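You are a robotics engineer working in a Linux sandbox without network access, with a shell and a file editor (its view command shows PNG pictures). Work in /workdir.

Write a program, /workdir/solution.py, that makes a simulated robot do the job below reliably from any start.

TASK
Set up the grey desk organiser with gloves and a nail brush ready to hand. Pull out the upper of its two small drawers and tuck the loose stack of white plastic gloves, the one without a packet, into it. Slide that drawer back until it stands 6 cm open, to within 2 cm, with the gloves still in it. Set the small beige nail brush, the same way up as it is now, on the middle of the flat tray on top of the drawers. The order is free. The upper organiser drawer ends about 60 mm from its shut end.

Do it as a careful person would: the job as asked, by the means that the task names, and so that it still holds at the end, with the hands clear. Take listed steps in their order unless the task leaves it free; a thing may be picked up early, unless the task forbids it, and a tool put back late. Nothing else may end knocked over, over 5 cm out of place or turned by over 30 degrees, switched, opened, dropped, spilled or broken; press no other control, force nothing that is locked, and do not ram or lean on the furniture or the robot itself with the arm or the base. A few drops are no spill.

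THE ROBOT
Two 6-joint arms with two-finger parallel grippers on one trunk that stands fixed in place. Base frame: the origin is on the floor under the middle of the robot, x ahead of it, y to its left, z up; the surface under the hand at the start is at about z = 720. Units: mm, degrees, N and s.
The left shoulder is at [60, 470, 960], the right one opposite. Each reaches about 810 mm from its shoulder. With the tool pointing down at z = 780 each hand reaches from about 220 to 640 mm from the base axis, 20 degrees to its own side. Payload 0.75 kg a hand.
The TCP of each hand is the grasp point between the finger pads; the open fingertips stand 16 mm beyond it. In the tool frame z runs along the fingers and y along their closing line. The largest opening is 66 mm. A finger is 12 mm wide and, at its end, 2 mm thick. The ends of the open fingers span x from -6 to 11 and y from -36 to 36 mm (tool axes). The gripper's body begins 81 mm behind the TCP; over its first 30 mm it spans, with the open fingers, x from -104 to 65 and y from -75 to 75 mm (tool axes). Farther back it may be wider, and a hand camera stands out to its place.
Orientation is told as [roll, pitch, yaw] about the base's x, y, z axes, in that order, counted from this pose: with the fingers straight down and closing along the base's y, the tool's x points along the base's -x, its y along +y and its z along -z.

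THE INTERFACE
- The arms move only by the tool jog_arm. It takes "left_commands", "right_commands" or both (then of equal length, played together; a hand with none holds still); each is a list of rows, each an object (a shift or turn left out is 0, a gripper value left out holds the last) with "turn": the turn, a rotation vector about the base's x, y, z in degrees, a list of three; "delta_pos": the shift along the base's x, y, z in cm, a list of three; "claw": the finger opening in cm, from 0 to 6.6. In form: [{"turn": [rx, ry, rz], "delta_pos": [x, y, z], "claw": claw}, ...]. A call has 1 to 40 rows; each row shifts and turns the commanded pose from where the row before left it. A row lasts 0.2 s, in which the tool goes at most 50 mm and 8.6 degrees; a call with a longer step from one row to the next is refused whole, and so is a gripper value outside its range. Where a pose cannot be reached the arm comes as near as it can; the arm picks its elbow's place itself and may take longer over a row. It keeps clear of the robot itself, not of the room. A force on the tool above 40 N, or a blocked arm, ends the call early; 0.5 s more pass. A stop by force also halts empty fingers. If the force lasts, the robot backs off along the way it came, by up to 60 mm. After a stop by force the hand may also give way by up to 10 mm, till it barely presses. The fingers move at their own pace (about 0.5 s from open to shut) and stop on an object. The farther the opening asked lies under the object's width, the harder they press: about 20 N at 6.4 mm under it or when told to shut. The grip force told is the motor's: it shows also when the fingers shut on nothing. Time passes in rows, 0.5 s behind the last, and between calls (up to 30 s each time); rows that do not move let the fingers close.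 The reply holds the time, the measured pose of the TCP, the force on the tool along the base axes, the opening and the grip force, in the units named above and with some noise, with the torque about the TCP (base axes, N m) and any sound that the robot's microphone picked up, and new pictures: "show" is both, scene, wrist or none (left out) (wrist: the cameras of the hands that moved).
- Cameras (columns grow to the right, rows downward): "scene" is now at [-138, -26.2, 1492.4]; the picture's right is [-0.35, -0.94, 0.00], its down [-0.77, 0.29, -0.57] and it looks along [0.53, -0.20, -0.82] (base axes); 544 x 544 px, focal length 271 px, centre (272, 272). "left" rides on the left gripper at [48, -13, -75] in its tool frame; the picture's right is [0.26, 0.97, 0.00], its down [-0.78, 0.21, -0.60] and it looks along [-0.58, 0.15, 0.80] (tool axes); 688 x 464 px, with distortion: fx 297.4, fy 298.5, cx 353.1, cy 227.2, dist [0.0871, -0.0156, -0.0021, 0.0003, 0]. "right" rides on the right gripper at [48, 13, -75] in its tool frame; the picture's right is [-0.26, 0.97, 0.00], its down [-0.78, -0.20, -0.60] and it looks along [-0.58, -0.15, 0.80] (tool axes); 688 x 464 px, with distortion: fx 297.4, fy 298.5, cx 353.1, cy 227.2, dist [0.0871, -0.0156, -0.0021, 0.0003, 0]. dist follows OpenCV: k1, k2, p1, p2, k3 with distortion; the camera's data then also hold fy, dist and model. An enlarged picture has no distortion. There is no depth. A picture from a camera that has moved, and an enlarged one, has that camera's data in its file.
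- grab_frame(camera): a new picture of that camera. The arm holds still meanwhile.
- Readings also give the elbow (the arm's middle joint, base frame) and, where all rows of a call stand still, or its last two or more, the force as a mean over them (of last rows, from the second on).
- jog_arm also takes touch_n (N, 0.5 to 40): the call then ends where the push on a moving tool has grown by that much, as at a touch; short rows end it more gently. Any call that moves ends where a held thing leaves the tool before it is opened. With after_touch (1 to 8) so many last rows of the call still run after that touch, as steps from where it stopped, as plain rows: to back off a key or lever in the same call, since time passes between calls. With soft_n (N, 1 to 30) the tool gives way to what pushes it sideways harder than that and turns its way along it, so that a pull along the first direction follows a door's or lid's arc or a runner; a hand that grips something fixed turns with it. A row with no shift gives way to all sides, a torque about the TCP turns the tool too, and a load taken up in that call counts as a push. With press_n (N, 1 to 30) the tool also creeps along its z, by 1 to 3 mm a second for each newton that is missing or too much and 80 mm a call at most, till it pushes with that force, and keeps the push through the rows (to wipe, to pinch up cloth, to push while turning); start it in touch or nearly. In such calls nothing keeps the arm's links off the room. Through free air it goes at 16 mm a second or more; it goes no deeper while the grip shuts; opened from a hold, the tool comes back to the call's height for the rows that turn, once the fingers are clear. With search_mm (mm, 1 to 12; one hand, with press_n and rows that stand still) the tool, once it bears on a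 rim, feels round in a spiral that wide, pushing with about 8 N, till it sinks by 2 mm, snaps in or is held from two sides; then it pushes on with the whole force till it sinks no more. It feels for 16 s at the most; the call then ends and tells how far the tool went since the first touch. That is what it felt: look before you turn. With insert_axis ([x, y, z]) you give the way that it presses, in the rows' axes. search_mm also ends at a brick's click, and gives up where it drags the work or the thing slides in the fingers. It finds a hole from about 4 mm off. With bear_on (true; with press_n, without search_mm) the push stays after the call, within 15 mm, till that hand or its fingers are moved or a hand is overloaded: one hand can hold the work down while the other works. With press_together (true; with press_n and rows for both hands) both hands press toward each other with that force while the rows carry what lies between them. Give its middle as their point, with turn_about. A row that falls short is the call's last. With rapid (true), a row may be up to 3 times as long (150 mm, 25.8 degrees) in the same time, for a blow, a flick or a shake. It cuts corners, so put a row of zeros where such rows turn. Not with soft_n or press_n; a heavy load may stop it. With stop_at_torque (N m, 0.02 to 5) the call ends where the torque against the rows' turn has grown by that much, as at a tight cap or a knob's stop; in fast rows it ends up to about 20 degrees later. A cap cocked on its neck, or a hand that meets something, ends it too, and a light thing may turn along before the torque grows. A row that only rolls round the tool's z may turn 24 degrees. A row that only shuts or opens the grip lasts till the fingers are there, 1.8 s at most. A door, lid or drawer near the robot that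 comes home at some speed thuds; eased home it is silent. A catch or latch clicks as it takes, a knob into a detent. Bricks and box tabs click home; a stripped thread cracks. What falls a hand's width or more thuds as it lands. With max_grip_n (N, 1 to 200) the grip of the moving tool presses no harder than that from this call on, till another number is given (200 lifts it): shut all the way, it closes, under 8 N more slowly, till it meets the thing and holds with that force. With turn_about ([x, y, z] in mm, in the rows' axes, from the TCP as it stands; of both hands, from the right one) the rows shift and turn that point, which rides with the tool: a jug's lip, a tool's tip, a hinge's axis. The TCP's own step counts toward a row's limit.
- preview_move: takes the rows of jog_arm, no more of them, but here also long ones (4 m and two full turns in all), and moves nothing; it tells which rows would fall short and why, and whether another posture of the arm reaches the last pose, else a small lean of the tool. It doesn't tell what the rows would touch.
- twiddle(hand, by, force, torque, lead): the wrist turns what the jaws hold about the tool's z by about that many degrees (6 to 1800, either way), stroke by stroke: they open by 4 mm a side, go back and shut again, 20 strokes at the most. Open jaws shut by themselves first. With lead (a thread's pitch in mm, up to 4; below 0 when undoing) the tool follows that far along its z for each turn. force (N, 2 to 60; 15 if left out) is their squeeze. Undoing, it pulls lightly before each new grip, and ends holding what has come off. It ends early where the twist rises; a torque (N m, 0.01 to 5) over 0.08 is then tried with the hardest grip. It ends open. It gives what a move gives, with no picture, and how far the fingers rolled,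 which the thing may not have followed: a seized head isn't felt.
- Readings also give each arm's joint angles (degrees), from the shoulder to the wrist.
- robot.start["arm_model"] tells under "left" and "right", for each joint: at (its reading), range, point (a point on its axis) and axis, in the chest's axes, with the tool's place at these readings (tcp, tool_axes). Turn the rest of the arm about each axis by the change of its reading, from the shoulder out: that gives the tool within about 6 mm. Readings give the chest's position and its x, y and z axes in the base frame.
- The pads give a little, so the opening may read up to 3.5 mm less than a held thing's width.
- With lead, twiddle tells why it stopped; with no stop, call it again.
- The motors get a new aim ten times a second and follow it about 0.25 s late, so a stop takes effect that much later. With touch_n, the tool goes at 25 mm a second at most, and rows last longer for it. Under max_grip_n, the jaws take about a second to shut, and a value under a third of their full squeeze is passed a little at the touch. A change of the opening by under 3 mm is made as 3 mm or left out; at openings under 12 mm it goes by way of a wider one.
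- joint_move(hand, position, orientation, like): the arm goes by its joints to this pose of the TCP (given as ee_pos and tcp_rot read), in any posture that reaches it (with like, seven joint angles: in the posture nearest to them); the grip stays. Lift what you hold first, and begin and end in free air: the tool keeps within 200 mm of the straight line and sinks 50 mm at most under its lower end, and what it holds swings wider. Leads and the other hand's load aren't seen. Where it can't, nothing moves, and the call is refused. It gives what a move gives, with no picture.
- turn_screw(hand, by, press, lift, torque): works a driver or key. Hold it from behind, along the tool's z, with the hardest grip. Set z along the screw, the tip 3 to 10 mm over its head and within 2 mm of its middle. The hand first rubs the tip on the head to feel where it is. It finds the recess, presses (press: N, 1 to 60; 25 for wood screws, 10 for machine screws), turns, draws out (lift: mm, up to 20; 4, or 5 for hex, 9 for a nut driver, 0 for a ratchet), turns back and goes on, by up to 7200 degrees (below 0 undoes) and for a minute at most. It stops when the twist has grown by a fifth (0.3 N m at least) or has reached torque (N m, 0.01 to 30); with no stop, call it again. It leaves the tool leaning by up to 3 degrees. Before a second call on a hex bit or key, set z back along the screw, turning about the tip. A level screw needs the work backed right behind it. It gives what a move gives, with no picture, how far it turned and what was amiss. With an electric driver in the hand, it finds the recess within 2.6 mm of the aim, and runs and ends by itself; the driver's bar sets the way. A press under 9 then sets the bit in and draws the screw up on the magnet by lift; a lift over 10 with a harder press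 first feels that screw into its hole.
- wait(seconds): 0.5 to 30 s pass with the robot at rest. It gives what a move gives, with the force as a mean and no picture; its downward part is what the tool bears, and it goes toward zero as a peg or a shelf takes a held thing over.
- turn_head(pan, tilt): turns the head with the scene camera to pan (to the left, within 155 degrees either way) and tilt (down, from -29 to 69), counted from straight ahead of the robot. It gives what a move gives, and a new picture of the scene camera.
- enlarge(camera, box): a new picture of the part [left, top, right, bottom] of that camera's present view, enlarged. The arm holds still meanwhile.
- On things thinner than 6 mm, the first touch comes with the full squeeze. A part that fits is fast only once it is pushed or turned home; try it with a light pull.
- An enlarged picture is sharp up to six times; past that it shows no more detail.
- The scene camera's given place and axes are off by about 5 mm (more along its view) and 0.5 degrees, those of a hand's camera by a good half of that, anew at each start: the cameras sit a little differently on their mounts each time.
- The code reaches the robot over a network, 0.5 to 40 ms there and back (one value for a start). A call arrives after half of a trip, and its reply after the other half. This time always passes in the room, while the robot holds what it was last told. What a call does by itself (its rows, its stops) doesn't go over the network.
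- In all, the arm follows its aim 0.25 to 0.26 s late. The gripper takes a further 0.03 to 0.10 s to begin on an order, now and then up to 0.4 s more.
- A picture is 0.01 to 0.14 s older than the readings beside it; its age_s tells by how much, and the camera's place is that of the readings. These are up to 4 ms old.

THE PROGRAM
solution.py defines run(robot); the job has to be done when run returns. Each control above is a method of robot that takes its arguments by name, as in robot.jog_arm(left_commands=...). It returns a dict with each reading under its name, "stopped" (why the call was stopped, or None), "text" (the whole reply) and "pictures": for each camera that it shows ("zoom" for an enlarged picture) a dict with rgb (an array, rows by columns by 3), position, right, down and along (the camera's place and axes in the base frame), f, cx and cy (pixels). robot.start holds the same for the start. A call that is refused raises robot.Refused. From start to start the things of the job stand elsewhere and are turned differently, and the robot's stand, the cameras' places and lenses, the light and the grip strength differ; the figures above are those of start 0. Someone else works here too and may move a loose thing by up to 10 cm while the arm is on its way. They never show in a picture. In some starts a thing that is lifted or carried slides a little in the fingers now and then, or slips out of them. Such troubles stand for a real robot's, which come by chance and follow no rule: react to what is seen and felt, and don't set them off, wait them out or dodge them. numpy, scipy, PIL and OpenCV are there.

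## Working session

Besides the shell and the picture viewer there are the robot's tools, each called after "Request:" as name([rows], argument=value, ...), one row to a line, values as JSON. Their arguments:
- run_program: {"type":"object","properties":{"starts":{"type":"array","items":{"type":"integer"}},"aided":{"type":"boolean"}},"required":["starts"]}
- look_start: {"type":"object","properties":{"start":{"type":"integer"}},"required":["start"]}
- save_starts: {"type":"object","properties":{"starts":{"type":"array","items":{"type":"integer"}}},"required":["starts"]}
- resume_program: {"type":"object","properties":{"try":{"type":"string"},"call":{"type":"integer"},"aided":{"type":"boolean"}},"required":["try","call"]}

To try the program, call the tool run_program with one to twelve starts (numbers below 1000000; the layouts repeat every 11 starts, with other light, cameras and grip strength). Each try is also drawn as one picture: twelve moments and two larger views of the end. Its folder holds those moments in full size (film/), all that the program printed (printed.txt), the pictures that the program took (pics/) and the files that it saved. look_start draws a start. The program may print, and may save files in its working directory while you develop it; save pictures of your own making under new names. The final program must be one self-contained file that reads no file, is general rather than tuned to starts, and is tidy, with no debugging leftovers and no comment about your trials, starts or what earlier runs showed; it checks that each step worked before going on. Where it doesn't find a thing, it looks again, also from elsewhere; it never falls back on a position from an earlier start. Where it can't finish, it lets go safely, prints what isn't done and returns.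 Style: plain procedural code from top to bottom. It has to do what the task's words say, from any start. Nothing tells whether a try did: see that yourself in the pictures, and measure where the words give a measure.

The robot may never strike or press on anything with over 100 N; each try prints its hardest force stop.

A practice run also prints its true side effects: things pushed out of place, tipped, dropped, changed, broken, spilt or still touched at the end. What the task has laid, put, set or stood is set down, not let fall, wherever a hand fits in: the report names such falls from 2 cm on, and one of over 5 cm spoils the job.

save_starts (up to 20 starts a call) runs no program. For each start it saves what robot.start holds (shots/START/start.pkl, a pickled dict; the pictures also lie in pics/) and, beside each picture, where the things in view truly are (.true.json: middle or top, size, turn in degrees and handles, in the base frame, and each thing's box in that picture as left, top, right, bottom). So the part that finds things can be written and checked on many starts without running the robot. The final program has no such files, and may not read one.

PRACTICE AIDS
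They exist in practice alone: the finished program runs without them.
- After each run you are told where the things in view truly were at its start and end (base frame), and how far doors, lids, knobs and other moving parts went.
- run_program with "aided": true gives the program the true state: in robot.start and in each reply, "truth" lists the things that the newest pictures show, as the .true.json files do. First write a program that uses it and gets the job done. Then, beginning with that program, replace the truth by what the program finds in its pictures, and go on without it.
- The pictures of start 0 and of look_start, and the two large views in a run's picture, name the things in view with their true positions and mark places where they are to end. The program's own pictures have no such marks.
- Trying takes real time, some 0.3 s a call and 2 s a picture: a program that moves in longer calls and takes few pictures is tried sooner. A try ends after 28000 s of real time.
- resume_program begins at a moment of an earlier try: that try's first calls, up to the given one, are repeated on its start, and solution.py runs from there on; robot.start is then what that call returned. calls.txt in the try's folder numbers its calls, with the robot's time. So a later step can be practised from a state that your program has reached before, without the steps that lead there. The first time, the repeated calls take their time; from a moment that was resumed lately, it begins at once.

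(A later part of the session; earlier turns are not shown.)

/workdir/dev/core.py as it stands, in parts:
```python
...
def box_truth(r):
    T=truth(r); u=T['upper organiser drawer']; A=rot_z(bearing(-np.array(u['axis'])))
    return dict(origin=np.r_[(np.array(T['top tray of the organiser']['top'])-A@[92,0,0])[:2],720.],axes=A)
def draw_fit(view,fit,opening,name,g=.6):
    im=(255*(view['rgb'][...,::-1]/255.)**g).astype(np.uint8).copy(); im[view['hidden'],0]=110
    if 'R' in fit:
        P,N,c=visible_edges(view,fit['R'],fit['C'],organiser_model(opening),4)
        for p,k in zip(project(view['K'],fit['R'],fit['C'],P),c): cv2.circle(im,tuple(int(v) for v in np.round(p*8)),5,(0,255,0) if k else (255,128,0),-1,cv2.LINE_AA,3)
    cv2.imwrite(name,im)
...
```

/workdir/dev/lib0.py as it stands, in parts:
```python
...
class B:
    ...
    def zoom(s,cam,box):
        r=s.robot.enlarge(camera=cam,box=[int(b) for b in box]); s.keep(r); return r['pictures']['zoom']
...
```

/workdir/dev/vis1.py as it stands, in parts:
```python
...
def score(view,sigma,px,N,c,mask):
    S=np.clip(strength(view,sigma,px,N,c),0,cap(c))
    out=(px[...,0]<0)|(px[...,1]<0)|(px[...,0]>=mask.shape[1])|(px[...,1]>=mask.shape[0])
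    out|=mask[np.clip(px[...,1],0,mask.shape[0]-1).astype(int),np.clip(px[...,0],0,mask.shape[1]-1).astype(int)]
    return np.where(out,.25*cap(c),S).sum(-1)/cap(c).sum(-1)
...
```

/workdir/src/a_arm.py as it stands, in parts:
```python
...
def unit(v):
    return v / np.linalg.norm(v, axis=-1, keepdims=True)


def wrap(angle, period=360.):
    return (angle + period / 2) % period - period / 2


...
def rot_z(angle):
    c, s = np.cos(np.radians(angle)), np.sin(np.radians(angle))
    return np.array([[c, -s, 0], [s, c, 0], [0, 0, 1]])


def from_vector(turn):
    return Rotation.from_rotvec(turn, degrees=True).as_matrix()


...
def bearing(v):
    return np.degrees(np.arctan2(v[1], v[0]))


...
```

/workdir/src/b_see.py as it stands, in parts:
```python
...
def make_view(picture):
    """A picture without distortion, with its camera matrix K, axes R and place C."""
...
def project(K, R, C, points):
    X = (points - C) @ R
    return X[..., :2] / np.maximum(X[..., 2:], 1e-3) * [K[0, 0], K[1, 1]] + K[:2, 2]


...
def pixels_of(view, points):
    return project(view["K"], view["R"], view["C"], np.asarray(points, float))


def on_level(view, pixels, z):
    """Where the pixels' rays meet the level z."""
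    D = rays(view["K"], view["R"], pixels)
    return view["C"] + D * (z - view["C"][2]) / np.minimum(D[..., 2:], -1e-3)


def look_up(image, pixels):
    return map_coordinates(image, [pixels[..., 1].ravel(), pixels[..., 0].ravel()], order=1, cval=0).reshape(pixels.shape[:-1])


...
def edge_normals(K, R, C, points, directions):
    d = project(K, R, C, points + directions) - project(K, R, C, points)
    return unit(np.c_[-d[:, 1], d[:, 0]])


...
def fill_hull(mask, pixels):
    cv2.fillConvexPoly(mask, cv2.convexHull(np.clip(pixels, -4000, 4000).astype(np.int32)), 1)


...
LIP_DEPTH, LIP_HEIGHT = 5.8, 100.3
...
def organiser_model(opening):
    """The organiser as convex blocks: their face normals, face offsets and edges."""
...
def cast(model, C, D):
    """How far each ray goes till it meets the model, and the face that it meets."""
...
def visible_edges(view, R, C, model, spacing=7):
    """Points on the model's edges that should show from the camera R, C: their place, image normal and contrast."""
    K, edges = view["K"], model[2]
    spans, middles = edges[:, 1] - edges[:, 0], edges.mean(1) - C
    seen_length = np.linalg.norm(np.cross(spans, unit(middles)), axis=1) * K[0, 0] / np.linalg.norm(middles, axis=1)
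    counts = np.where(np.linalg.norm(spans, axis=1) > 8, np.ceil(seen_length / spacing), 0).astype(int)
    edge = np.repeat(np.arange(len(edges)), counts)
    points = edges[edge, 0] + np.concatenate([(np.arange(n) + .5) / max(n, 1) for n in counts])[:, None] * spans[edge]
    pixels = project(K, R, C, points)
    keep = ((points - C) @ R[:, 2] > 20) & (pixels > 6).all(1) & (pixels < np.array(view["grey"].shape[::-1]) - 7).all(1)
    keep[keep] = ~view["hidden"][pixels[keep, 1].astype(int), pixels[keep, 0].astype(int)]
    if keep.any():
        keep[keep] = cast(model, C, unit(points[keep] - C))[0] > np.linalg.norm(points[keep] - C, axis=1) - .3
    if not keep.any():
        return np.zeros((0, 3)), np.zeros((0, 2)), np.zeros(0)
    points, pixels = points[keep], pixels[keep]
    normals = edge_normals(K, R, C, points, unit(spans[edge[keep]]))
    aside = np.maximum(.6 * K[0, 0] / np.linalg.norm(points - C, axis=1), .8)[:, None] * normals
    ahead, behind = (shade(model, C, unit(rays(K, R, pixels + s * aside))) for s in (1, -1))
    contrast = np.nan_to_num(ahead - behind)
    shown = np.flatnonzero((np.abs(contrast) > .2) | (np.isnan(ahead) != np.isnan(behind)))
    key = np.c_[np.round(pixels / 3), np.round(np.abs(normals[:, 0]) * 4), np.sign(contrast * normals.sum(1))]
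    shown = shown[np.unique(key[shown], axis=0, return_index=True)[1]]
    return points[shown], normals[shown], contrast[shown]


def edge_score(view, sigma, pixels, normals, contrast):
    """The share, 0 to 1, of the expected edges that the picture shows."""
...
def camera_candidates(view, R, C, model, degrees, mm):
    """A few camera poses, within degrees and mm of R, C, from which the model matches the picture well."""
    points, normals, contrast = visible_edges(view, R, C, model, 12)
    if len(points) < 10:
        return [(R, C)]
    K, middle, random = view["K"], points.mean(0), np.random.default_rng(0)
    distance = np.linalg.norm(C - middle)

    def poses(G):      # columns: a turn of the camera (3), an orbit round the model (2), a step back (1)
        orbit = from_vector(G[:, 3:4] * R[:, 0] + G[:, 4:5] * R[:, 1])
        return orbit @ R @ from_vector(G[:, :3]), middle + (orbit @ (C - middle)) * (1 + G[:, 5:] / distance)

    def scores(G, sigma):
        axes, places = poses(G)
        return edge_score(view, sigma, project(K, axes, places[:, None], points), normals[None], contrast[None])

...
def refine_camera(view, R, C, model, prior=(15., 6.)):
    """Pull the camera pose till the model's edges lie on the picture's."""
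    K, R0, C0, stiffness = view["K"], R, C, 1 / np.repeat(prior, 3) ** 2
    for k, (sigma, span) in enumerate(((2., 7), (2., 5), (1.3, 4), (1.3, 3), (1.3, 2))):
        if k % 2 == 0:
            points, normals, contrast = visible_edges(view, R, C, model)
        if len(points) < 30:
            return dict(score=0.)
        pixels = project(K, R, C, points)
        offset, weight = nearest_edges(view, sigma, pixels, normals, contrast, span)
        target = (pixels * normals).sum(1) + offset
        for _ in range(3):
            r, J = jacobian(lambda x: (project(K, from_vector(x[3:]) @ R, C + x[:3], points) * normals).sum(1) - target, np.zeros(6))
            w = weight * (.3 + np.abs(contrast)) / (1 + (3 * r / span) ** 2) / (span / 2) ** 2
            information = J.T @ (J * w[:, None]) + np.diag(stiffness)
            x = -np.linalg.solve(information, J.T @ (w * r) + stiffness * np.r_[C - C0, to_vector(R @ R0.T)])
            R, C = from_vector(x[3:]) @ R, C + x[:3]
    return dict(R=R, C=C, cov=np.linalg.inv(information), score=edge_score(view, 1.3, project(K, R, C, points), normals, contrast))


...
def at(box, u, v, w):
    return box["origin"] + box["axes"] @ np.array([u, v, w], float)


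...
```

View /tmp/m.png

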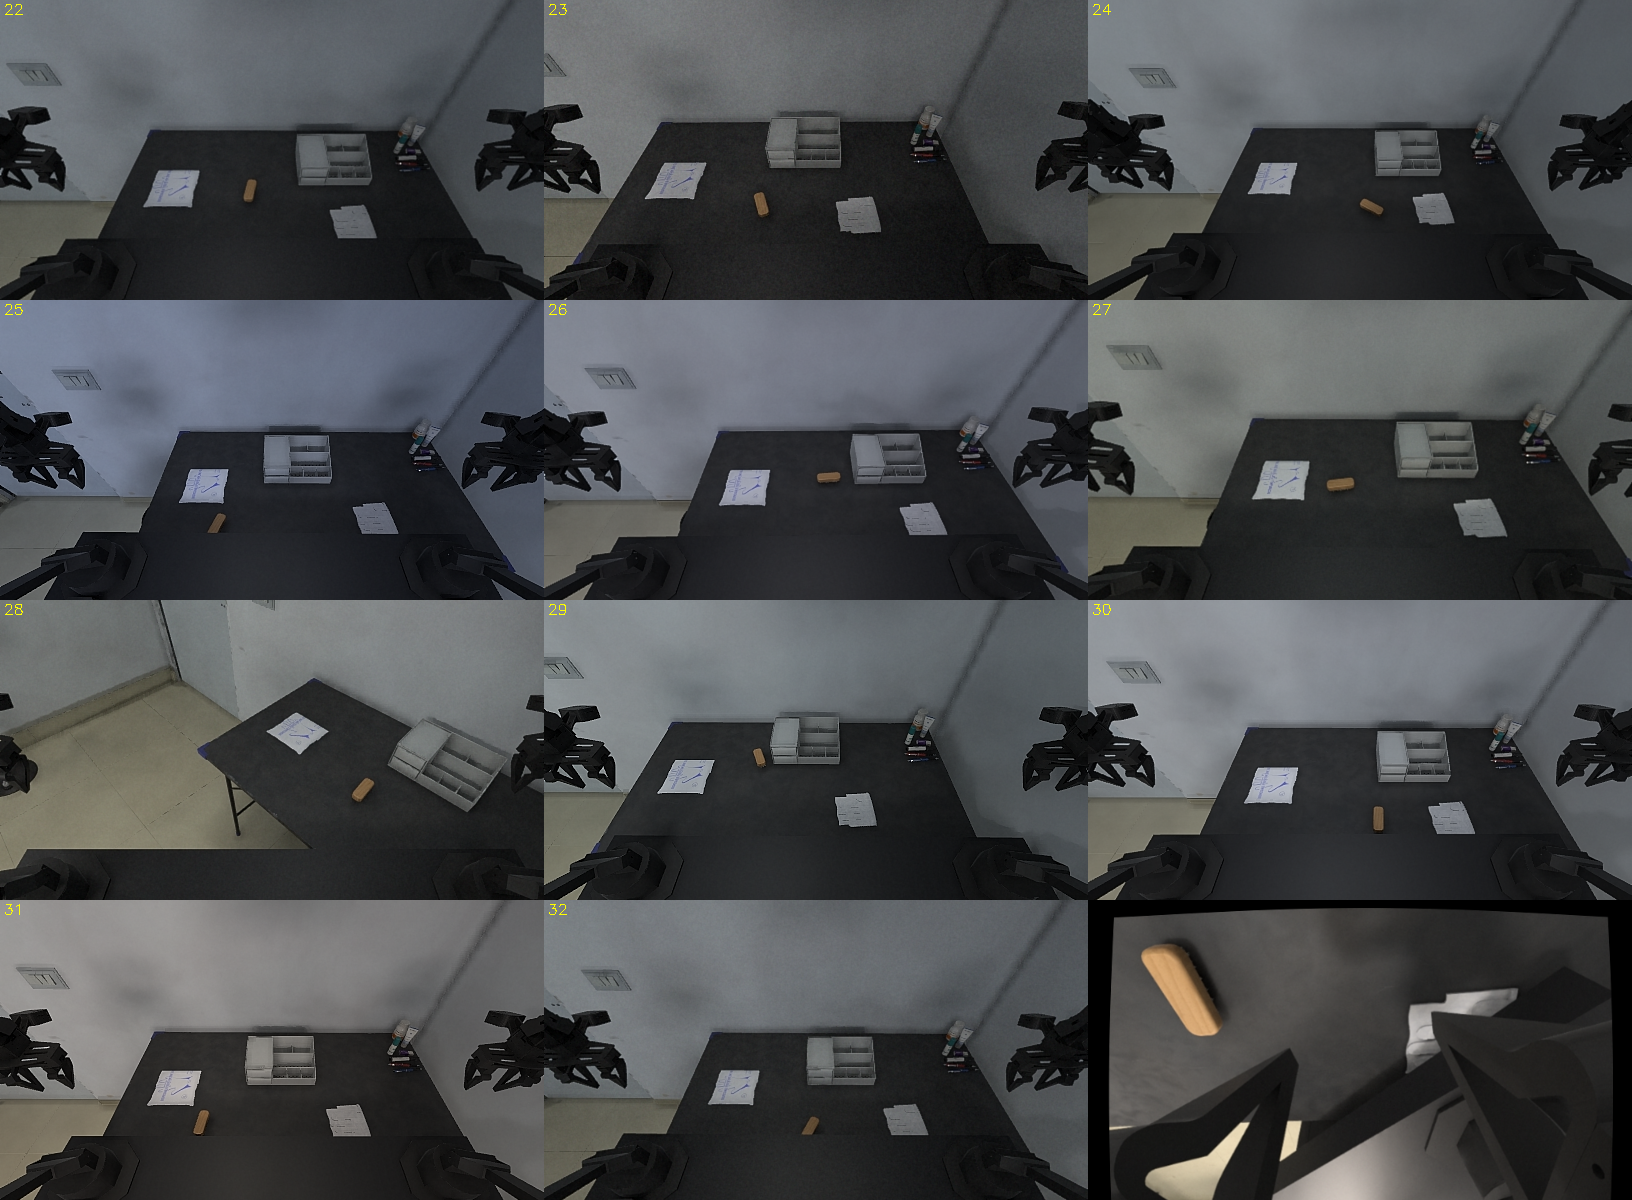

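```bash
cd /workdir; python - <<'E'
import re
s=open('src/b_see.py').read()
s=s.replace('''    """Points on the model's edges that should show from the camera R, C: their place, image normal and contrast."""''','''    """Points on the model's edges that should show from the camera R, C, with the edges' direction and contrast."""''')
s=s.replace("return np.zeros((0, 3)), np.zeros((0, 2)), np.zeros(0)","return np.zeros((0, 3)), np.zeros((0, 3)), np.zeros(0)")
s=s.replace('''    points, pixels = points[keep], pixels[keep]
    normals = edge_normals(K, R, C, points, unit(spans[edge[keep]]))
''','''    points, pixels, directions = points[keep], pixels[keep], unit(spans[edge[keep]])
    normals = edge_normals(K, R, C, points, directions)
''')
s=s.replace("return points[shown], normals[shown], contrast[shown]","return points[shown], directions[shown], contrast[shown]")
s=s.replace('''    points, normals, contrast = visible_edges(view, R, C, model, 12)
    if len(points) < 10:
        return [(R, C)]
    K, middle, random = view["K"], points.mean(0), np.random.default_rng(0)
    distance = np.linalg.norm(C - middle)
''','''    points, directions, contrast = visible_edges(view, R, C, model, 12)
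    if len(points) < 10:
        return [(R, C)]
    K, middle, random = view["K"], points.mean(0), np.random.default_rng(0)
    normals, distance = edge_normals(K, R, C, points, directions), np.linalg.norm(C - middle)
''')
s=s.replace('''            points, normals, contrast = visible_edges(view, R, C, model)
        if len(points) < 30:
            return dict(score=0.)
        pixels = project(K, R, C, points)
''','''            points, directions, contrast = visible_edges(view, R, C, model)
        if len(points) < 30:
            return dict(score=0.)
        pixels, normals = project(K, R, C, points), edge_normals(K, R, C, points, directions)
''')
s=s.replace("return unit(np.c_[-d[:, 1], d[:, 0]])","return unit(np.stack([-d[..., 1], d[..., 0]], -1) + 1e-9)")
open('src/b_see.py','w').write(s)
E
cat > src/c_find.py <<'E'


def new_box(x, y, yaw):
    return dict(origin=np.array([x, y, TABLE]), axes=rot_z(yaw))


def camera_in(box, view):
    return box["axes"].T @ view["R"], box["axes"].T @ (view["C"] - box["origin"])


def placement_scores(view, edges, placements, sigma):
    """How well the organiser's edges match at each of these placements (x, y, yaw) on the table."""
    points, directions, contrast = edges
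    turns = from_vector(placements[:, 2:] * UP)
    R = turns.transpose(0, 2, 1) @ view["R"]
    C = (view["C"] - np.c_[placements[:, :2], np.full(len(turns), TABLE)])[:, None] @ turns
    return edge_score(view, sigma, project(view["K"], R, C, points), edge_normals(view["K"], R, C, points, directions), contrast[None])


def organiser_guesses(view, opening):
    """The likeliest placements of the organiser in an overview, its drawers facing more or less toward the camera."""
    model, found = organiser_model(opening), []
    grid = np.stack(np.meshgrid(np.arange(260., 760., 13), np.arange(-760., 760., 13)), -1).reshape(-1, 2)
    ahead = bearing((grid - view["C"][:2]).T)
    sample = on_level(view, view["K"][:2, 2], TABLE)
    for turn in np.arange(-81., 82., 6):
        box = new_box(*sample[:2], bearing(sample - view["C"]) + turn)
        points, directions, contrast = visible_edges(view, *camera_in(box, view), model, 6)
        strong = np.abs(contrast) > .5
        placements = np.c_[grid, ahead + turn]
        found.append(np.c_[placements, placement_scores(view, (points[strong], directions[strong], contrast[strong]), placements, 2.)])
    found = np.vstack(found)
    guesses = []
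    for guess in found[np.argsort(-found[:, 3])[:3000], :3]:
        if len(guesses) < 5 and all(np.linalg.norm((guess - other) / [45, 45, 20]) > 1 for other in guesses):
            guesses.append(guess)
    return [new_box(*guess) for guess in guesses]


def settle_organiser(view, box, opening):
    """Shift and turn the organiser on the table till it fits an enlarged view. Returns it with its score."""
    model, random = organiser_model(opening), np.random.default_rng(0)
    best = np.array([[*box["origin"][:2], bearing(box["axes"][:, 0])]])
    for sigma, spread in ((6., 14.), (6., 7.), (4., 4.), (2.5, 2.), (2., 1.), (1.5, .5)):
        edges = visible_edges(view, *camera_in(new_box(*best[0]), view), model, 10)
        if len(edges[0]) < 30:
            return box, 0.
        tried = np.vstack([best, best[random.integers(len(best), size=500)] + random.normal(size=(500, 3)) * spread * [1, 1, .4]])
        scores = placement_scores(view, edges, tried, sigma)
        best = tried[np.argsort(-scores)[:12]]
    return new_box(*best[0]), scores.max()


def drawer_opening(view, R, C):
    """How far the upper drawer stands open, seen from the camera R, C in the organiser's frame."""
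    def match(opening, sigma):
        points, directions, contrast = visible_edges(view, R, C, organiser_model(opening), 6)
        front = (np.abs(points[:, 0] + opening + 2) < 4.5) & (np.abs(points[:, 1]) < 49) & (np.abs(points[:, 2] - 79) < 23.5)
        if front.sum() < 8:
            return 0.
        points, directions, contrast = points[front], directions[front], contrast[front]
        return edge_score(view, sigma, project(view["K"], R, C, points), edge_normals(view["K"], R, C, points, directions), contrast)

    rough = max(np.arange(0., 148., 3), key=lambda opening: match(opening, 2.5))
    return max(np.arange(max(rough - 3, 0), rough + 3.1), key=lambda opening: match(opening, 1.3))


def organiser_mask(view, box, opening, margin):
    mask = np.zeros(view["grey"].shape, np.uint8)
    for us, vs, ws in (((0, 184), (-231, 55), (0, 113)), ((-opening - LIP_DEPTH, 0), (-48.5, 48.5), (50, 102))):
        grown = [(low - margin, high + margin) for low, high in (us, vs, ws)]
        corners = np.array([at(box, u, v, w) for u in grown[0] for v in grown[1] for w in grown[2]])
        fill_in_front(mask, view, corners)
    return mask > 0


def fill_in_front(mask, view, corners):
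    """Fill the outline of the part of a convex body that lies in front of the camera."""
    t = np.linspace(0, 1, 25)[:, None, None, None]
    points = (corners[:, None] * t + corners[None] * (1 - t)).reshape(-1, 3)
    points = points[(points - view["C"]) @ view["R"][:, 2] > 20]
    if len(points) > 2:
        fill_hull(mask, pixels_of(view, points))


def plate_mask(view):
    """Where the robot's mounting plate hides the table."""
    mask = np.zeros(view["grey"].shape, np.uint8)
    fill_in_front(mask, view, np.array([(x, y, z) for x in (-200, PLATE_EDGE + 6) for y in (-700, 700) for z in (PLATE_TOP - 15, PLATE_TOP + 5)]))
    return mask > 0


# ---------------------------------------------------------------- the brush and the gloves

PLATE_EDGE, PLATE_TOP = 165., 810.
BRUSH_SIZE, BRUSH_WOOD = np.array([95., 36., 34.]), 19.


def tints(view):
    """Per pixel: how much redder than green and than blue it is, against the picture's general cast."""
    logs = np.log(cv2.GaussianBlur(view["rgb"].astype(np.float32), (0, 0), .8) + 8)
    lit = ~view["hidden"] & (view["grey"] > 25)
    pairs = np.stack([logs[..., 0] - logs[..., 1], logs[..., 0] - logs[..., 2]])
    plain = lit & (pairs[1] < .35)
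    return pairs - (np.median(pairs[:, plain], axis=1)[:, None, None] if plain.any() else 0)


def wood_patches(view):
    """Masks of the patches that have the colour of the brush's wood."""
    over_green, over_blue = tints(view)
    count, labels, stats, _ = cv2.connectedComponentsWithStats(((over_green > .15) & (over_blue > .38) & ~view["hidden"]).astype(np.uint8))
    return [labels == k for k in sorted(range(1, count), key=lambda k: -stats[k, 4])[:6] if stats[k, 4] >= 15]


def brush_outline():
    """Points round the brush's wooden back, from the middle of its bristles' ends."""
    angles, points = np.radians(np.arange(0, 91, 22.5)), []
    for inset, z in ((3.5, 0), (1, -1.2), (0, -4), (0, 3 - BRUSH_WOOD), (2, -BRUSH_WOOD)):
        quarter = BRUSH_SIZE[:2] / 2 - 10 + (10 - inset) * np.c_[np.cos(angles), np.sin(angles)]
        points += [np.c_[quarter * signs, np.full(len(angles), BRUSH_SIZE[2] + z)] for signs in ((1, 1), (1, -1), (-1, 1), (-1, -1))]
    return np.vstack(points)


def fit_brush(view, wood, pose_of, starts, scale):
    """Fit the brush's outline to a wood mask. pose_of(x) gives the brush's place and axes. Returns x and the overlap."""
    border = cv2.dilate(view["hidden"].astype(np.uint8), np.ones((5, 5), np.uint8)) > 0
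    border[:2] = border[-2:] = border[:, :2] = border[:, -2:] = True
    rim = np.argwhere(wood & (cv2.erode(wood.astype(np.uint8), cv2.getStructuringElement(cv2.MORPH_CROSS, (3, 3))) == 0) & ~border)[:, ::-1]
    if len(rim) < 8:
        return starts[0], 0.
    rim, outline, angles = rim[::max(1, len(rim) // 200)], brush_outline(), np.radians(np.arange(0, 360, 3))
    normals = np.array([np.cos(angles), np.sin(angles)])

    def silhouette(x):
        place, axes = pose_of(x)
        return pixels_of(view, place + outline @ axes.T)

    def residual(x, start):
        return np.r_[(rim @ normals - (silhouette(x) @ normals).max(0)).max(1) + .5, (x - start) / scale]

    results = []
    for start in starts:
        x = least_squares(residual, start, args=(start,), loss="soft_l1", max_nfev=40).x
        drawn = np.zeros(wood.shape, np.uint8)
        fill_hull(drawn, np.round(silhouette(x)))
        drawn = (drawn > 0) & ~view["hidden"]
        results.append((x, (drawn & wood).sum() / max((drawn | wood).sum(), 1)))
    return max(results, key=lambda result: result[1])


def see_brush(view, level):
    """The brush standing on its bristles on this level: its place, yaw and how well it fits; None if not in view."""
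    best = None
    for wood in wood_patches(view):
        spots = on_level(view, np.argwhere(wood)[:, ::-1], level + BRUSH_SIZE[2] - 5)[:, :2]
        middle, size, angle = cv2.minAreaRect(spots.astype(np.float32))
        if not (25 < max(size) < 260 and min(size) > 12):
            continue
        starts = [np.array([*middle, angle + turn]) for turn in (0, 90)]
        x, overlap = fit_brush(view, wood, lambda x: (np.array([x[0], x[1], level]), rot_z(x[2])), starts, np.array([40., 40., 60.]))
        if overlap > .5 and (best is None or overlap > best["overlap"]):
            best = dict(place=np.array([x[0], x[1], level]), yaw=x[2], overlap=overlap)
    return best


def white_patches(view, covered):
    """White things that lie on the table, outside the mask covered: their outline on the table and their print."""
    usable = ~view["hidden"] & ~covered
    grey = cv2.GaussianBlur(view["grey"], (0, 0), .8)
    rows, columns = np.nonzero(usable[::4, ::4])
    spots = on_level(view, 4 * np.c_[columns, rows], TABLE)
    near = (spots[:, 0] > 100) & (spots[:, 0] < 600) & (np.abs(spots[:, 1]) < 650)
    if near.sum() < 50:
        return []
    table = np.percentile(grey[4 * rows[near], 4 * columns[near]], 30)
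    over_green, over_blue = tints(view)
    white = usable & (grey > 1.75 * table + 10) & (over_blue < .2)
    count, labels, stats, _ = cv2.connectedComponentsWithStats(white.astype(np.uint8))
    rim = cv2.dilate((~usable).astype(np.uint8), np.ones((5, 5), np.uint8)) > 0
    rim[:2] = rim[-2:] = rim[:, :2] = rim[:, -2:] = True
    patches = []
    for k in range(1, count):
        if stats[k, 4] < 30:
            continue
        contour = max(cv2.findContours((labels == k).astype(np.uint8), cv2.RETR_EXTERNAL, cv2.CHAIN_APPROX_NONE)[0], key=len)[:, 0]
        outline = cv2.convexHull(on_level(view, contour, TABLE + 3)[:, :2].astype(np.float32))[:, 0]
        moments, (_, size, angle) = cv2.moments(outline), cv2.minAreaRect(outline)
        if moments["m00"] < 1200 or max(size) > 260 or min(size) < 30:
            continue
        inside = np.zeros(grey.shape, np.uint8)
        fill_hull(inside, contour)
        inside = (inside > 0) & usable
        blueness = (over_green - over_blue)[inside]
        patches.append(dict(outline=outline, middle=np.array([moments["m10"], moments["m01"]]) / moments["m00"], area=moments["m00"],
                            yaw=angle, size=sorted(size), filled=white[inside].mean(), cut=rim[contour[:, 1], contour[:, 0]].mean(),
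                            printed=np.mean(blueness > np.percentile(blueness, 30) + .09), light=np.median(grey[labels == k]) / table))
    return patches
E
sed -i 's/P,N,c=visible_edges/P,_,c=visible_edges/' dev/core.py
cat > dev/t1.py <<'E'
import sys; sys.path.insert(0,'/workdir/dev')
from core import *
for s in range(22,33):
    D=pickle.load(open(f'runs/018_start{s}/D.pkl','rb')); T=D['truth']; v=make_view(D['scene']); t=time.time()
    bt=box_truth({'truth':T.values()}); G=organiser_guesses(v,0); t1=time.time()-t
    err=lambda b:np.r_[(b['origin']-bt['origin'])[:2],wrap(bearing(b['axes'][:,0])-bearing(bt['axes'][:,0]))]
    print(s,'guess %.1fs'%t1,*[err(b).round(0) for b in G[:3]],end=' ')
    box=G[0]
    if 'desk organiser' in D:
        z=make_view(D['desk organiser']); t=time.time(); box,sc=settle_organiser(z,G[0],0); print('->',err(box),round(sc,2),'others',[round(settle_organiser(z,g,0)[1],2) for g in G[1:3]],'op',drawer_opening(z,*camera_in(box,z)),'%.1fs'%(time.time()-t),end='')
    print()
    B=T['nail brush']
    for n,vv in(('over',v),('zoom',make_view(D['nail brush']))):
        vv['hidden']=plate_mask(vv); b=see_brush(vv,720)
        print('    brush',n,b and ((b['place']-B['centre'])[:2],round(wrap(b['yaw']-B['yaw'],180),1),round(b['overlap'],2)),end='')
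    print()
    views=[('over',v)]+[(n[:6],make_view(D[n])) for n in('loose stack of plastic gloves','packet of large gloves') if n in D]+[('wrist',w) for w in D['wrist']]
    for n,vv in views:
        P=white_patches(vv,plate_mask(vv)|organiser_mask(vv,box,0,15 if n!='wrist' else 35))
        print('    ',n,*['(%d,%d) A%.1f %dx%d f%.2f cut%.2f pr%.2f L%.1f |'%(*p['middle'],p['area']/1000,*p['size'],p['filled'],p['cut'],p['printed'],p['light']) for p in P])
E
python dev/t1.py 2>&1 | sed 's/np.float64//g; s/array//g'
```

```text
22 guess 2.8s [-3.  1. -1.] [-172.  768.   89.] [-16. 768.  92.] -> [-1.7  0.3  0.2] 0.78 others [0.0, 0.0] op 42.0 2.6s
    brush over (([-0.1,  2.2]), (-1.0), (0.92))    brush zoom (([-1.8,  0.6]), (0.6), (0.96))
     over (443,396) A33.8 183x186 f0.94 cut0.00 pr0.06 L4.7 | (292,-289) A17.0 130x141 f0.96 cut0.00 pr0.00 L3.4 |
     loose  (289,-291) A17.3 133x139 f0.97 cut0.00 pr0.00 L3.9 |
     wrist (297,-286) A17.8 132x145 f0.91 cut0.22 pr0.00 L4.9 | (-750,24) A3.3 38x108 f0.83 cut0.00 pr0.00 L3.1 | (-517,430) A7.2 116x121 f0.87 cut0.93 pr0.00 L2.7 |
     wrist (274,-265) A15.8 138x140 f0.94 cut0.30 pr0.00 L3.6 | (-917,187) A3.7 38x121 f0.79 cut0.00 pr0.00 L2.6 |
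23 guess 2.3s [-9. -1.  2.] [ -87. -703.  -94.] [-100.  610.   91.] 
    brush over (([-3.3, -1.1]), (-2.1), (0.93))    brush zoom (([-5.8, -3.8]), (1.0), (0.97))
     over (486,539) A33.1 182x183 f0.94 cut0.00 pr0.07 L4.9 | (334,-144) A18.9 140x142 f0.95 cut0.00 pr0.00 L3.7 |
     loose  (332,-145) A18.9 140x142 f0.95 cut0.00 pr0.00 L3.6 |
     wrist (202,-586) A4.4 49x142 f0.94 cut0.44 pr0.01 L2.9 | (-546,398) A14.0 119x214 f0.92 cut0.86 pr0.00 L2.1 |
     wrist (327,-154) A18.3 135x141 f0.97 cut0.05 pr0.00 L3.9 | (-933,157) A4.5 52x98 f0.84 cut0.00 pr0.00 L2.5 |
24 guess 2.4s [-1. -1. -2.] [-40. 727.  90.] [-105.  649.   -0.] 
    brush over (([ 1. , -2.7]), (1.4), (0.94))    brush zoom (([-1.6, -3.6]), (-0.4), (0.96))
     over (495,388) A33.8 184x185 f0.94 cut0.00 pr0.05 L5.0 | (335,-293) A19.0 142x143 f0.95 cut0.00 pr0.00 L3.7 |
     loose  (333,-295) A18.8 139x141 f0.96 cut0.00 pr0.00 L3.8 |
     wrist (354,-281) A17.6 148x153 f0.97 cut0.28 pr0.00 L4.5 | (-859,97) A4.8 45x129 f0.84 cut0.07 pr0.00 L2.7 | (-508,481) A3.9 84x88 f0.96 cut0.94 pr0.00 L2.2 |
     wrist (310,-258) A11.2 131x136 f0.95 cut0.37 pr0.00 L3.4 |
25 guess 2.1s [10. -4.  1.] [-172.  516.   89.] [ 62. -17.   6.] -> [ 1.8 -6.4 -0.7] 0.81 others [0.0, (0.21)] op 42.0 3.1s
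    brush over (([14.2, -4.2]), (1.6), (0.76))    brush zoom (([ 2. , -3.9]), (0.9), (0.79))
     over (449,289) A32.4 181x182 f0.95 cut0.00 pr0.08 L4.9 | (289,-395) A17.2 130x142 f0.96 cut0.00 pr0.00 L3.4 | (83,842) A2.2 36x78 f0.45 cut0.15 pr0.00 L3.2 |
     loose  (289,-397) A17.7 135x140 f0.96 cut0.00 pr0.00 L3.8 |
     packet (659,508) A4.4 49x172 f0.98 cut0.60 pr0.00 L3.0 | (447,287) A32.3 181x182 f0.95 cut0.00 pr0.10 L4.3 |
     wrist (283,-404) A19.3 141x145 f0.97 cut0.00 pr0.00 L3.9 | (-835,-172) A3.4 44x94 f0.84 cut0.02 pr0.00 L2.7 | (-556,344) A27.4 188x249 f0.94 cut0.84 pr0.00 L2.2 |
     wrist
26 guess 2.2s [10. -3.  1.] [-172.  712.   89.] [-16. 712.  92.] -> [ 5.2 -4.1  0.4] 0.86 others [0.0, 0.0] op 2.0 2.5s
    brush over (([ 5.9, -1.4]), (-2.5), (0.9))    brush zoom (([ 3.4, -3.3]), (0.6), (0.98))
     over (446,291) A33.0 181x185 f0.94 cut0.00 pr0.06 L4.3 | (299,-395) A17.5 134x141 f0.96 cut0.00 pr0.00 L3.2 |
     loose  (297,-396) A17.7 134x141 f0.97 cut0.00 pr0.00 L3.8 |
     packet (666,510) A3.1 41x148 f0.98 cut0.60 pr0.00 L2.8 | (443,289) A32.2 181x181 f0.94 cut0.00 pr0.10 L3.9 |
     wrist (291,-411) A18.3 136x142 f0.97 cut0.00 pr0.00 L4.5 | (-751,-95) A3.5 45x86 f0.84 cut0.00 pr0.00 L3.0 | (-532,401) A14.7 166x169 f0.99 cut0.91 pr0.00 L2.4 |
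     wrist (249,-350) A1.4 30x83 f0.83 cut0.48 pr0.00 L4.0 | (-650,-7) A2.5 33x81 f0.84 cut0.05 pr0.00 L2.7 |
27 guess 2.4s [-1.  1. -1.] [-40. 677.  90.] [-222.  677.   89.] -> [-7.9 -3.5 -0.5] 0.69 others [0.0, 0.0] op 45.0 2.1s
    brush over (([-4. , -5.6]), (-6.4), (0.9))    brush zoom (([-5.6, -7.3]), (-0.7), (0.97))
     over (491,285) A33.5 183x187 f0.94 cut0.00 pr0.05 L4.8 | (332,-391) A18.6 140x141 f0.95 cut0.00 pr0.00 L3.3 |
     loose  (329,-392) A18.6 138x141 f0.96 cut0.00 pr0.00 L4.0 |
     wrist (334,-380) A20.1 146x146 f0.97 cut0.11 pr0.00 L4.3 | (-914,-60) A4.2 43x117 f0.81 cut0.00 pr0.00 L2.8 | (-528,426) A9.3 107x158 f0.93 cut0.90 pr0.00 L2.2 |
     wrist (-942,55) A2.5 39x79 f0.83 cut0.12 pr0.00 L2.7 |
28 guess 2.5s [  3. -11.  -0.] [237. 639.  95.] [133. 314.  91.] -> [ 6.4 -4.  -0.1] 0.69 others [0.0, 0.0] op 0.0 1.6s
    brush over (([ 5.8, -0.1]), (1.1), (0.96))    brush zoom (([ 4.9, -1.7]), (0.7), (0.97))
     over (745,-104) A34.0 186x186 f0.93 cut0.00 pr0.06 L3.7 | (728,532) A4.1 66x76 f0.57 cut0.00 pr0.00 L2.4 | (588,780) A53.6 243x256 f0.38 cut0.00 pr0.02 L2.5 | (408,105) A3.1 54x87 f0.88 cut0.00 pr0.00 L2.3 | (339,74) A4.0 54x104 f0.76 cut0.00 pr0.00 L2.1 | (362,270) A1.7 40x52 f0.50 cut0.00 pr0.00 L2.8 | (295,260) A3.7 68x82 f0.58 cut0.00 pr0.00 L2.9 |
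     wrist (192,-476) A6.5 75x146 f0.77 cut0.25 pr0.00 L3.2 | (-498,389) A3.2 31x171 f0.67 cut0.97 pr0.00 L2.3 |
     wrist (177,-409) A1.2 39x44 f0.86 cut0.24 pr0.00 L2.6 |
29 guess 1.8s [ 8. -1.  2.] [ -96. -690.  -88.] [-70. 610.  95.] -> [ 8.7 -6.  -0.3] 0.81 others [0.0, 0.0] op 1.0 1.8s
    brush over (([11.6, -2.6]), (1.5), (0.9))    brush zoom (([ 8.7, -4.9]), (-0.3), (0.97))
     over (503,542) A32.5 178x185 f0.94 cut0.00 pr0.07 L4.8 | (343,-145) A18.8 140x142 f0.95 cut0.00 pr0.00 L3.7 |
     loose  (341,-147) A19.1 140x143 f0.95 cut0.00 pr0.00 L3.6 |
     wrist (220,-556) A4.3 41x138 f0.95 cut0.35 pr0.01 L2.8 | (175,-630) A2.1 32x106 f0.93 cut0.60 pr0.00 L2.1 | (-508,474) A2.8 56x84 f0.97 cut0.96 pr0.00 L2.1 |
     wrist (323,-136) A19.0 139x142 f0.97 cut0.12 pr0.00 L4.0 |
30 guess 1.4s [23.  3. -4.] [ 75. -10.   2.] [ -3. 718.  90.] -> [12.9  6.5 -0.2] 0.8 others [(0.28), 0.0] op 1.0 2.2s
    brush over (([12. ,  8.2]), (1.3), (0.94))    brush zoom (([10.2,  7.1]), (0.5), (0.98))
     over (459,358) A33.9 184x185 f0.94 cut0.00 pr0.06 L4.6 | (303,-334) A17.2 131x141 f0.96 cut0.00 pr0.00 L3.4 |
     loose  (302,-335) A17.6 135x140 f0.97 cut0.00 pr0.00 L3.7 |
     wrist (280,-352) A19.2 140x145 f0.97 cut0.16 pr0.00 L4.3 | (-532,401) A13.9 144x161 f0.93 cut0.84 pr0.00 L2.5 |
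     wrist (258,-322) A6.5 70x167 f0.90 cut0.42 pr0.00 L3.1 | (-559,20) A27.4 150x221 f0.86 cut0.48 pr0.00 L3.1 | (-892,64) A3.4 39x95 f0.80 cut0.00 pr0.00 L2.6 |
31 guess 1.4s [-3.  2.  2.] [-172.  574.   89.] [-16. 574.  92.] -> [-4.1  7.5 -0.5] 0.84 others [0.0, 0.0] op 42.0 1.7s
    brush over (([-1.5, 10.8]), (-1.6), (0.94))    brush zoom (([-4.2,  9.4]), (0.2), (0.96))
     over (443,405) A33.3 182x185 f0.94 cut0.00 pr0.06 L4.6 | (288,-283) A17.0 131x139 f0.95 cut0.00 pr0.00 L3.3 | (95,821) A2.0 32x95 f0.44 cut0.40 pr0.01 L3.2 |
     loose  (285,-285) A17.4 134x139 f0.96 cut0.00 pr0.00 L3.6 |
     packet (668,626) A3.1 45x137 f0.98 cut0.61 pr0.00 L3.1 | (439,403) A32.7 182x183 f0.94 cut0.00 pr0.10 L4.0 |
     wrist (259,-314) A17.1 138x142 f0.95 cut0.10 pr0.00 L4.1 |
     wrist (268,-295) A11.7 133x136 f0.92 cut0.41 pr0.00 L3.1 | (-583,-5) A26.6 140x237 f0.87 cut0.45 pr0.00 L3.2 | (-553,563) A25.2 186x245 f0.90 cut0.81 pr0.00 L2.1 | (-1014,55) A2.1 41x54 f0.80 cut0.19 pr0.00 L2.6 |
32 guess 1.4s [-3. -2.  1.] [-172.  557.   92.] [-16. 570.  89.] -> [-1.4  0.9 -0.1] 0.7 others [0.0, 0.0] op 42.0 1.7s
    brush over (([5.3, 3. ]), (-1.2), (0.75))    brush zoom (([1.1, 1. ]), (0.7), (0.74))
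     over (446,341) A32.8 182x183 f0.94 cut0.00 pr0.06 L4.8 | (293,-335) A16.8 128x139 f0.96 cut0.00 pr0.00 L3.5 |
     loose  (290,-336) A17.0 132x138 f0.96 cut0.00 pr0.00 L3.9 |
     wrist (291,-339) A19.2 140x143 f0.96 cut0.12 pr0.00 L4.5 | (-500,448) A2.8 48x105 f0.94 cut0.98 pr0.00 L2.6 | (-916,95) A3.2 55x84 f0.91 cut0.66 pr0.00 L3.1 |
     wrist (254,-315) A9.8 90x182 f0.93 cut0.36 pr0.00 L2.9 | (-956,210) A4.5 48x108 f0.83 cut0.08 pr0.00 L2.5 |
```

```bash
cd /workdir; python - <<'E'
s=open('src/c_find.py').read()
a=s.index('    def match(opening, sigma):'); b=s.index('    rough = max(')
s=s[:a]+'''    def match(opening, sigma):
        points, directions, contrast = visible_edges(view, R, C, organiser_model(opening), 6)
        front = (points[:, 0] < 4) & (np.abs(points[:, 1]) < 56)
        if front.sum() < 8:
            return 0.
        points, directions, contrast = points[front], directions[front], contrast[front]
        return edge_score(view, sigma, project(view["K"], R, C, points), edge_normals(view["K"], R, C, points, directions), contrast)

'''+s[b:]
open('src/c_find.py','w').write(s)
E
cat > dev/t2.py <<'E'
import sys; sys.path.insert(0,'/workdir/dev')
from core import *
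import json
def loadpic(f):
    d=json.load(open(f[:-4]+'.json')); d['rgb']=cv2.imread(f)[...,::-1].copy(); return d
if __name__=='__main__':
  for s in range(22,33):
    D=pickle.load(open(f'runs/018_start{s}/D.pkl','rb')); T=D['truth']; v=make_view(D['scene'])
    if 'desk organiser' in D:
        z=make_view(D['desk organiser']); box,sc=settle_organiser(z,box_truth({'truth':T.values()}),0); print(s,drawer_opening(z,*camera_in(box,z)),end='; ')
    if s in(22,23,29):
        ys=np.arange(-800,-400,4.); print(v['C'])
        for x in(300,400): g=look_up(v['grey'],pixels_of(v,np.c_[0*ys+x,ys,0*ys+720])); print('wall at',x,ys[np.argmin(np.diff(g))])
  for f in(sorted(glob.glob('runs/014_start0/pics/*zoom.png'))[0],sorted(glob.glob('runs/015_start0/pics/*zoom.png'))[-1]):
    z=make_view(loadpic(f)); box,sc=settle_organiser(z,new_box(458,-163,0),0); op=drawer_opening(z,*camera_in(box,z)); print(box['origin'],sc,op); box,sc=settle_organiser(z,box,op); print(box['origin'],sc,drawer_opening(z,*camera_in(box,z)))
E
python dev/t2.py
```

```text
22 0.0; [-127.7   -0.2 1499.4]
wall at 300 -696.0
wall at 400 -696.0
[-127.7    0.1 1499.5]
wall at 300 -560.0
wall at 400 -560.0
25 42.0; 26 1.0; 27 45.0; 28 0.0; 29 1.0; [-127.7    0.1 1499.4]
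wall at 300 -560.0
wall at 400 -560.0
30 1.0; 31 0.0; 32 1.0; [ 453.8 -165.3  720. ] 0.5877772006312121 99.0
[ 453.7 -165.1  720. ] 0.7707581575470696 99.0
[ 452.5 -165.8  720. ] 0.6294092842340387 101.0
[ 452.5 -165.6  720. ] 0.9146704783918204 101.0
```

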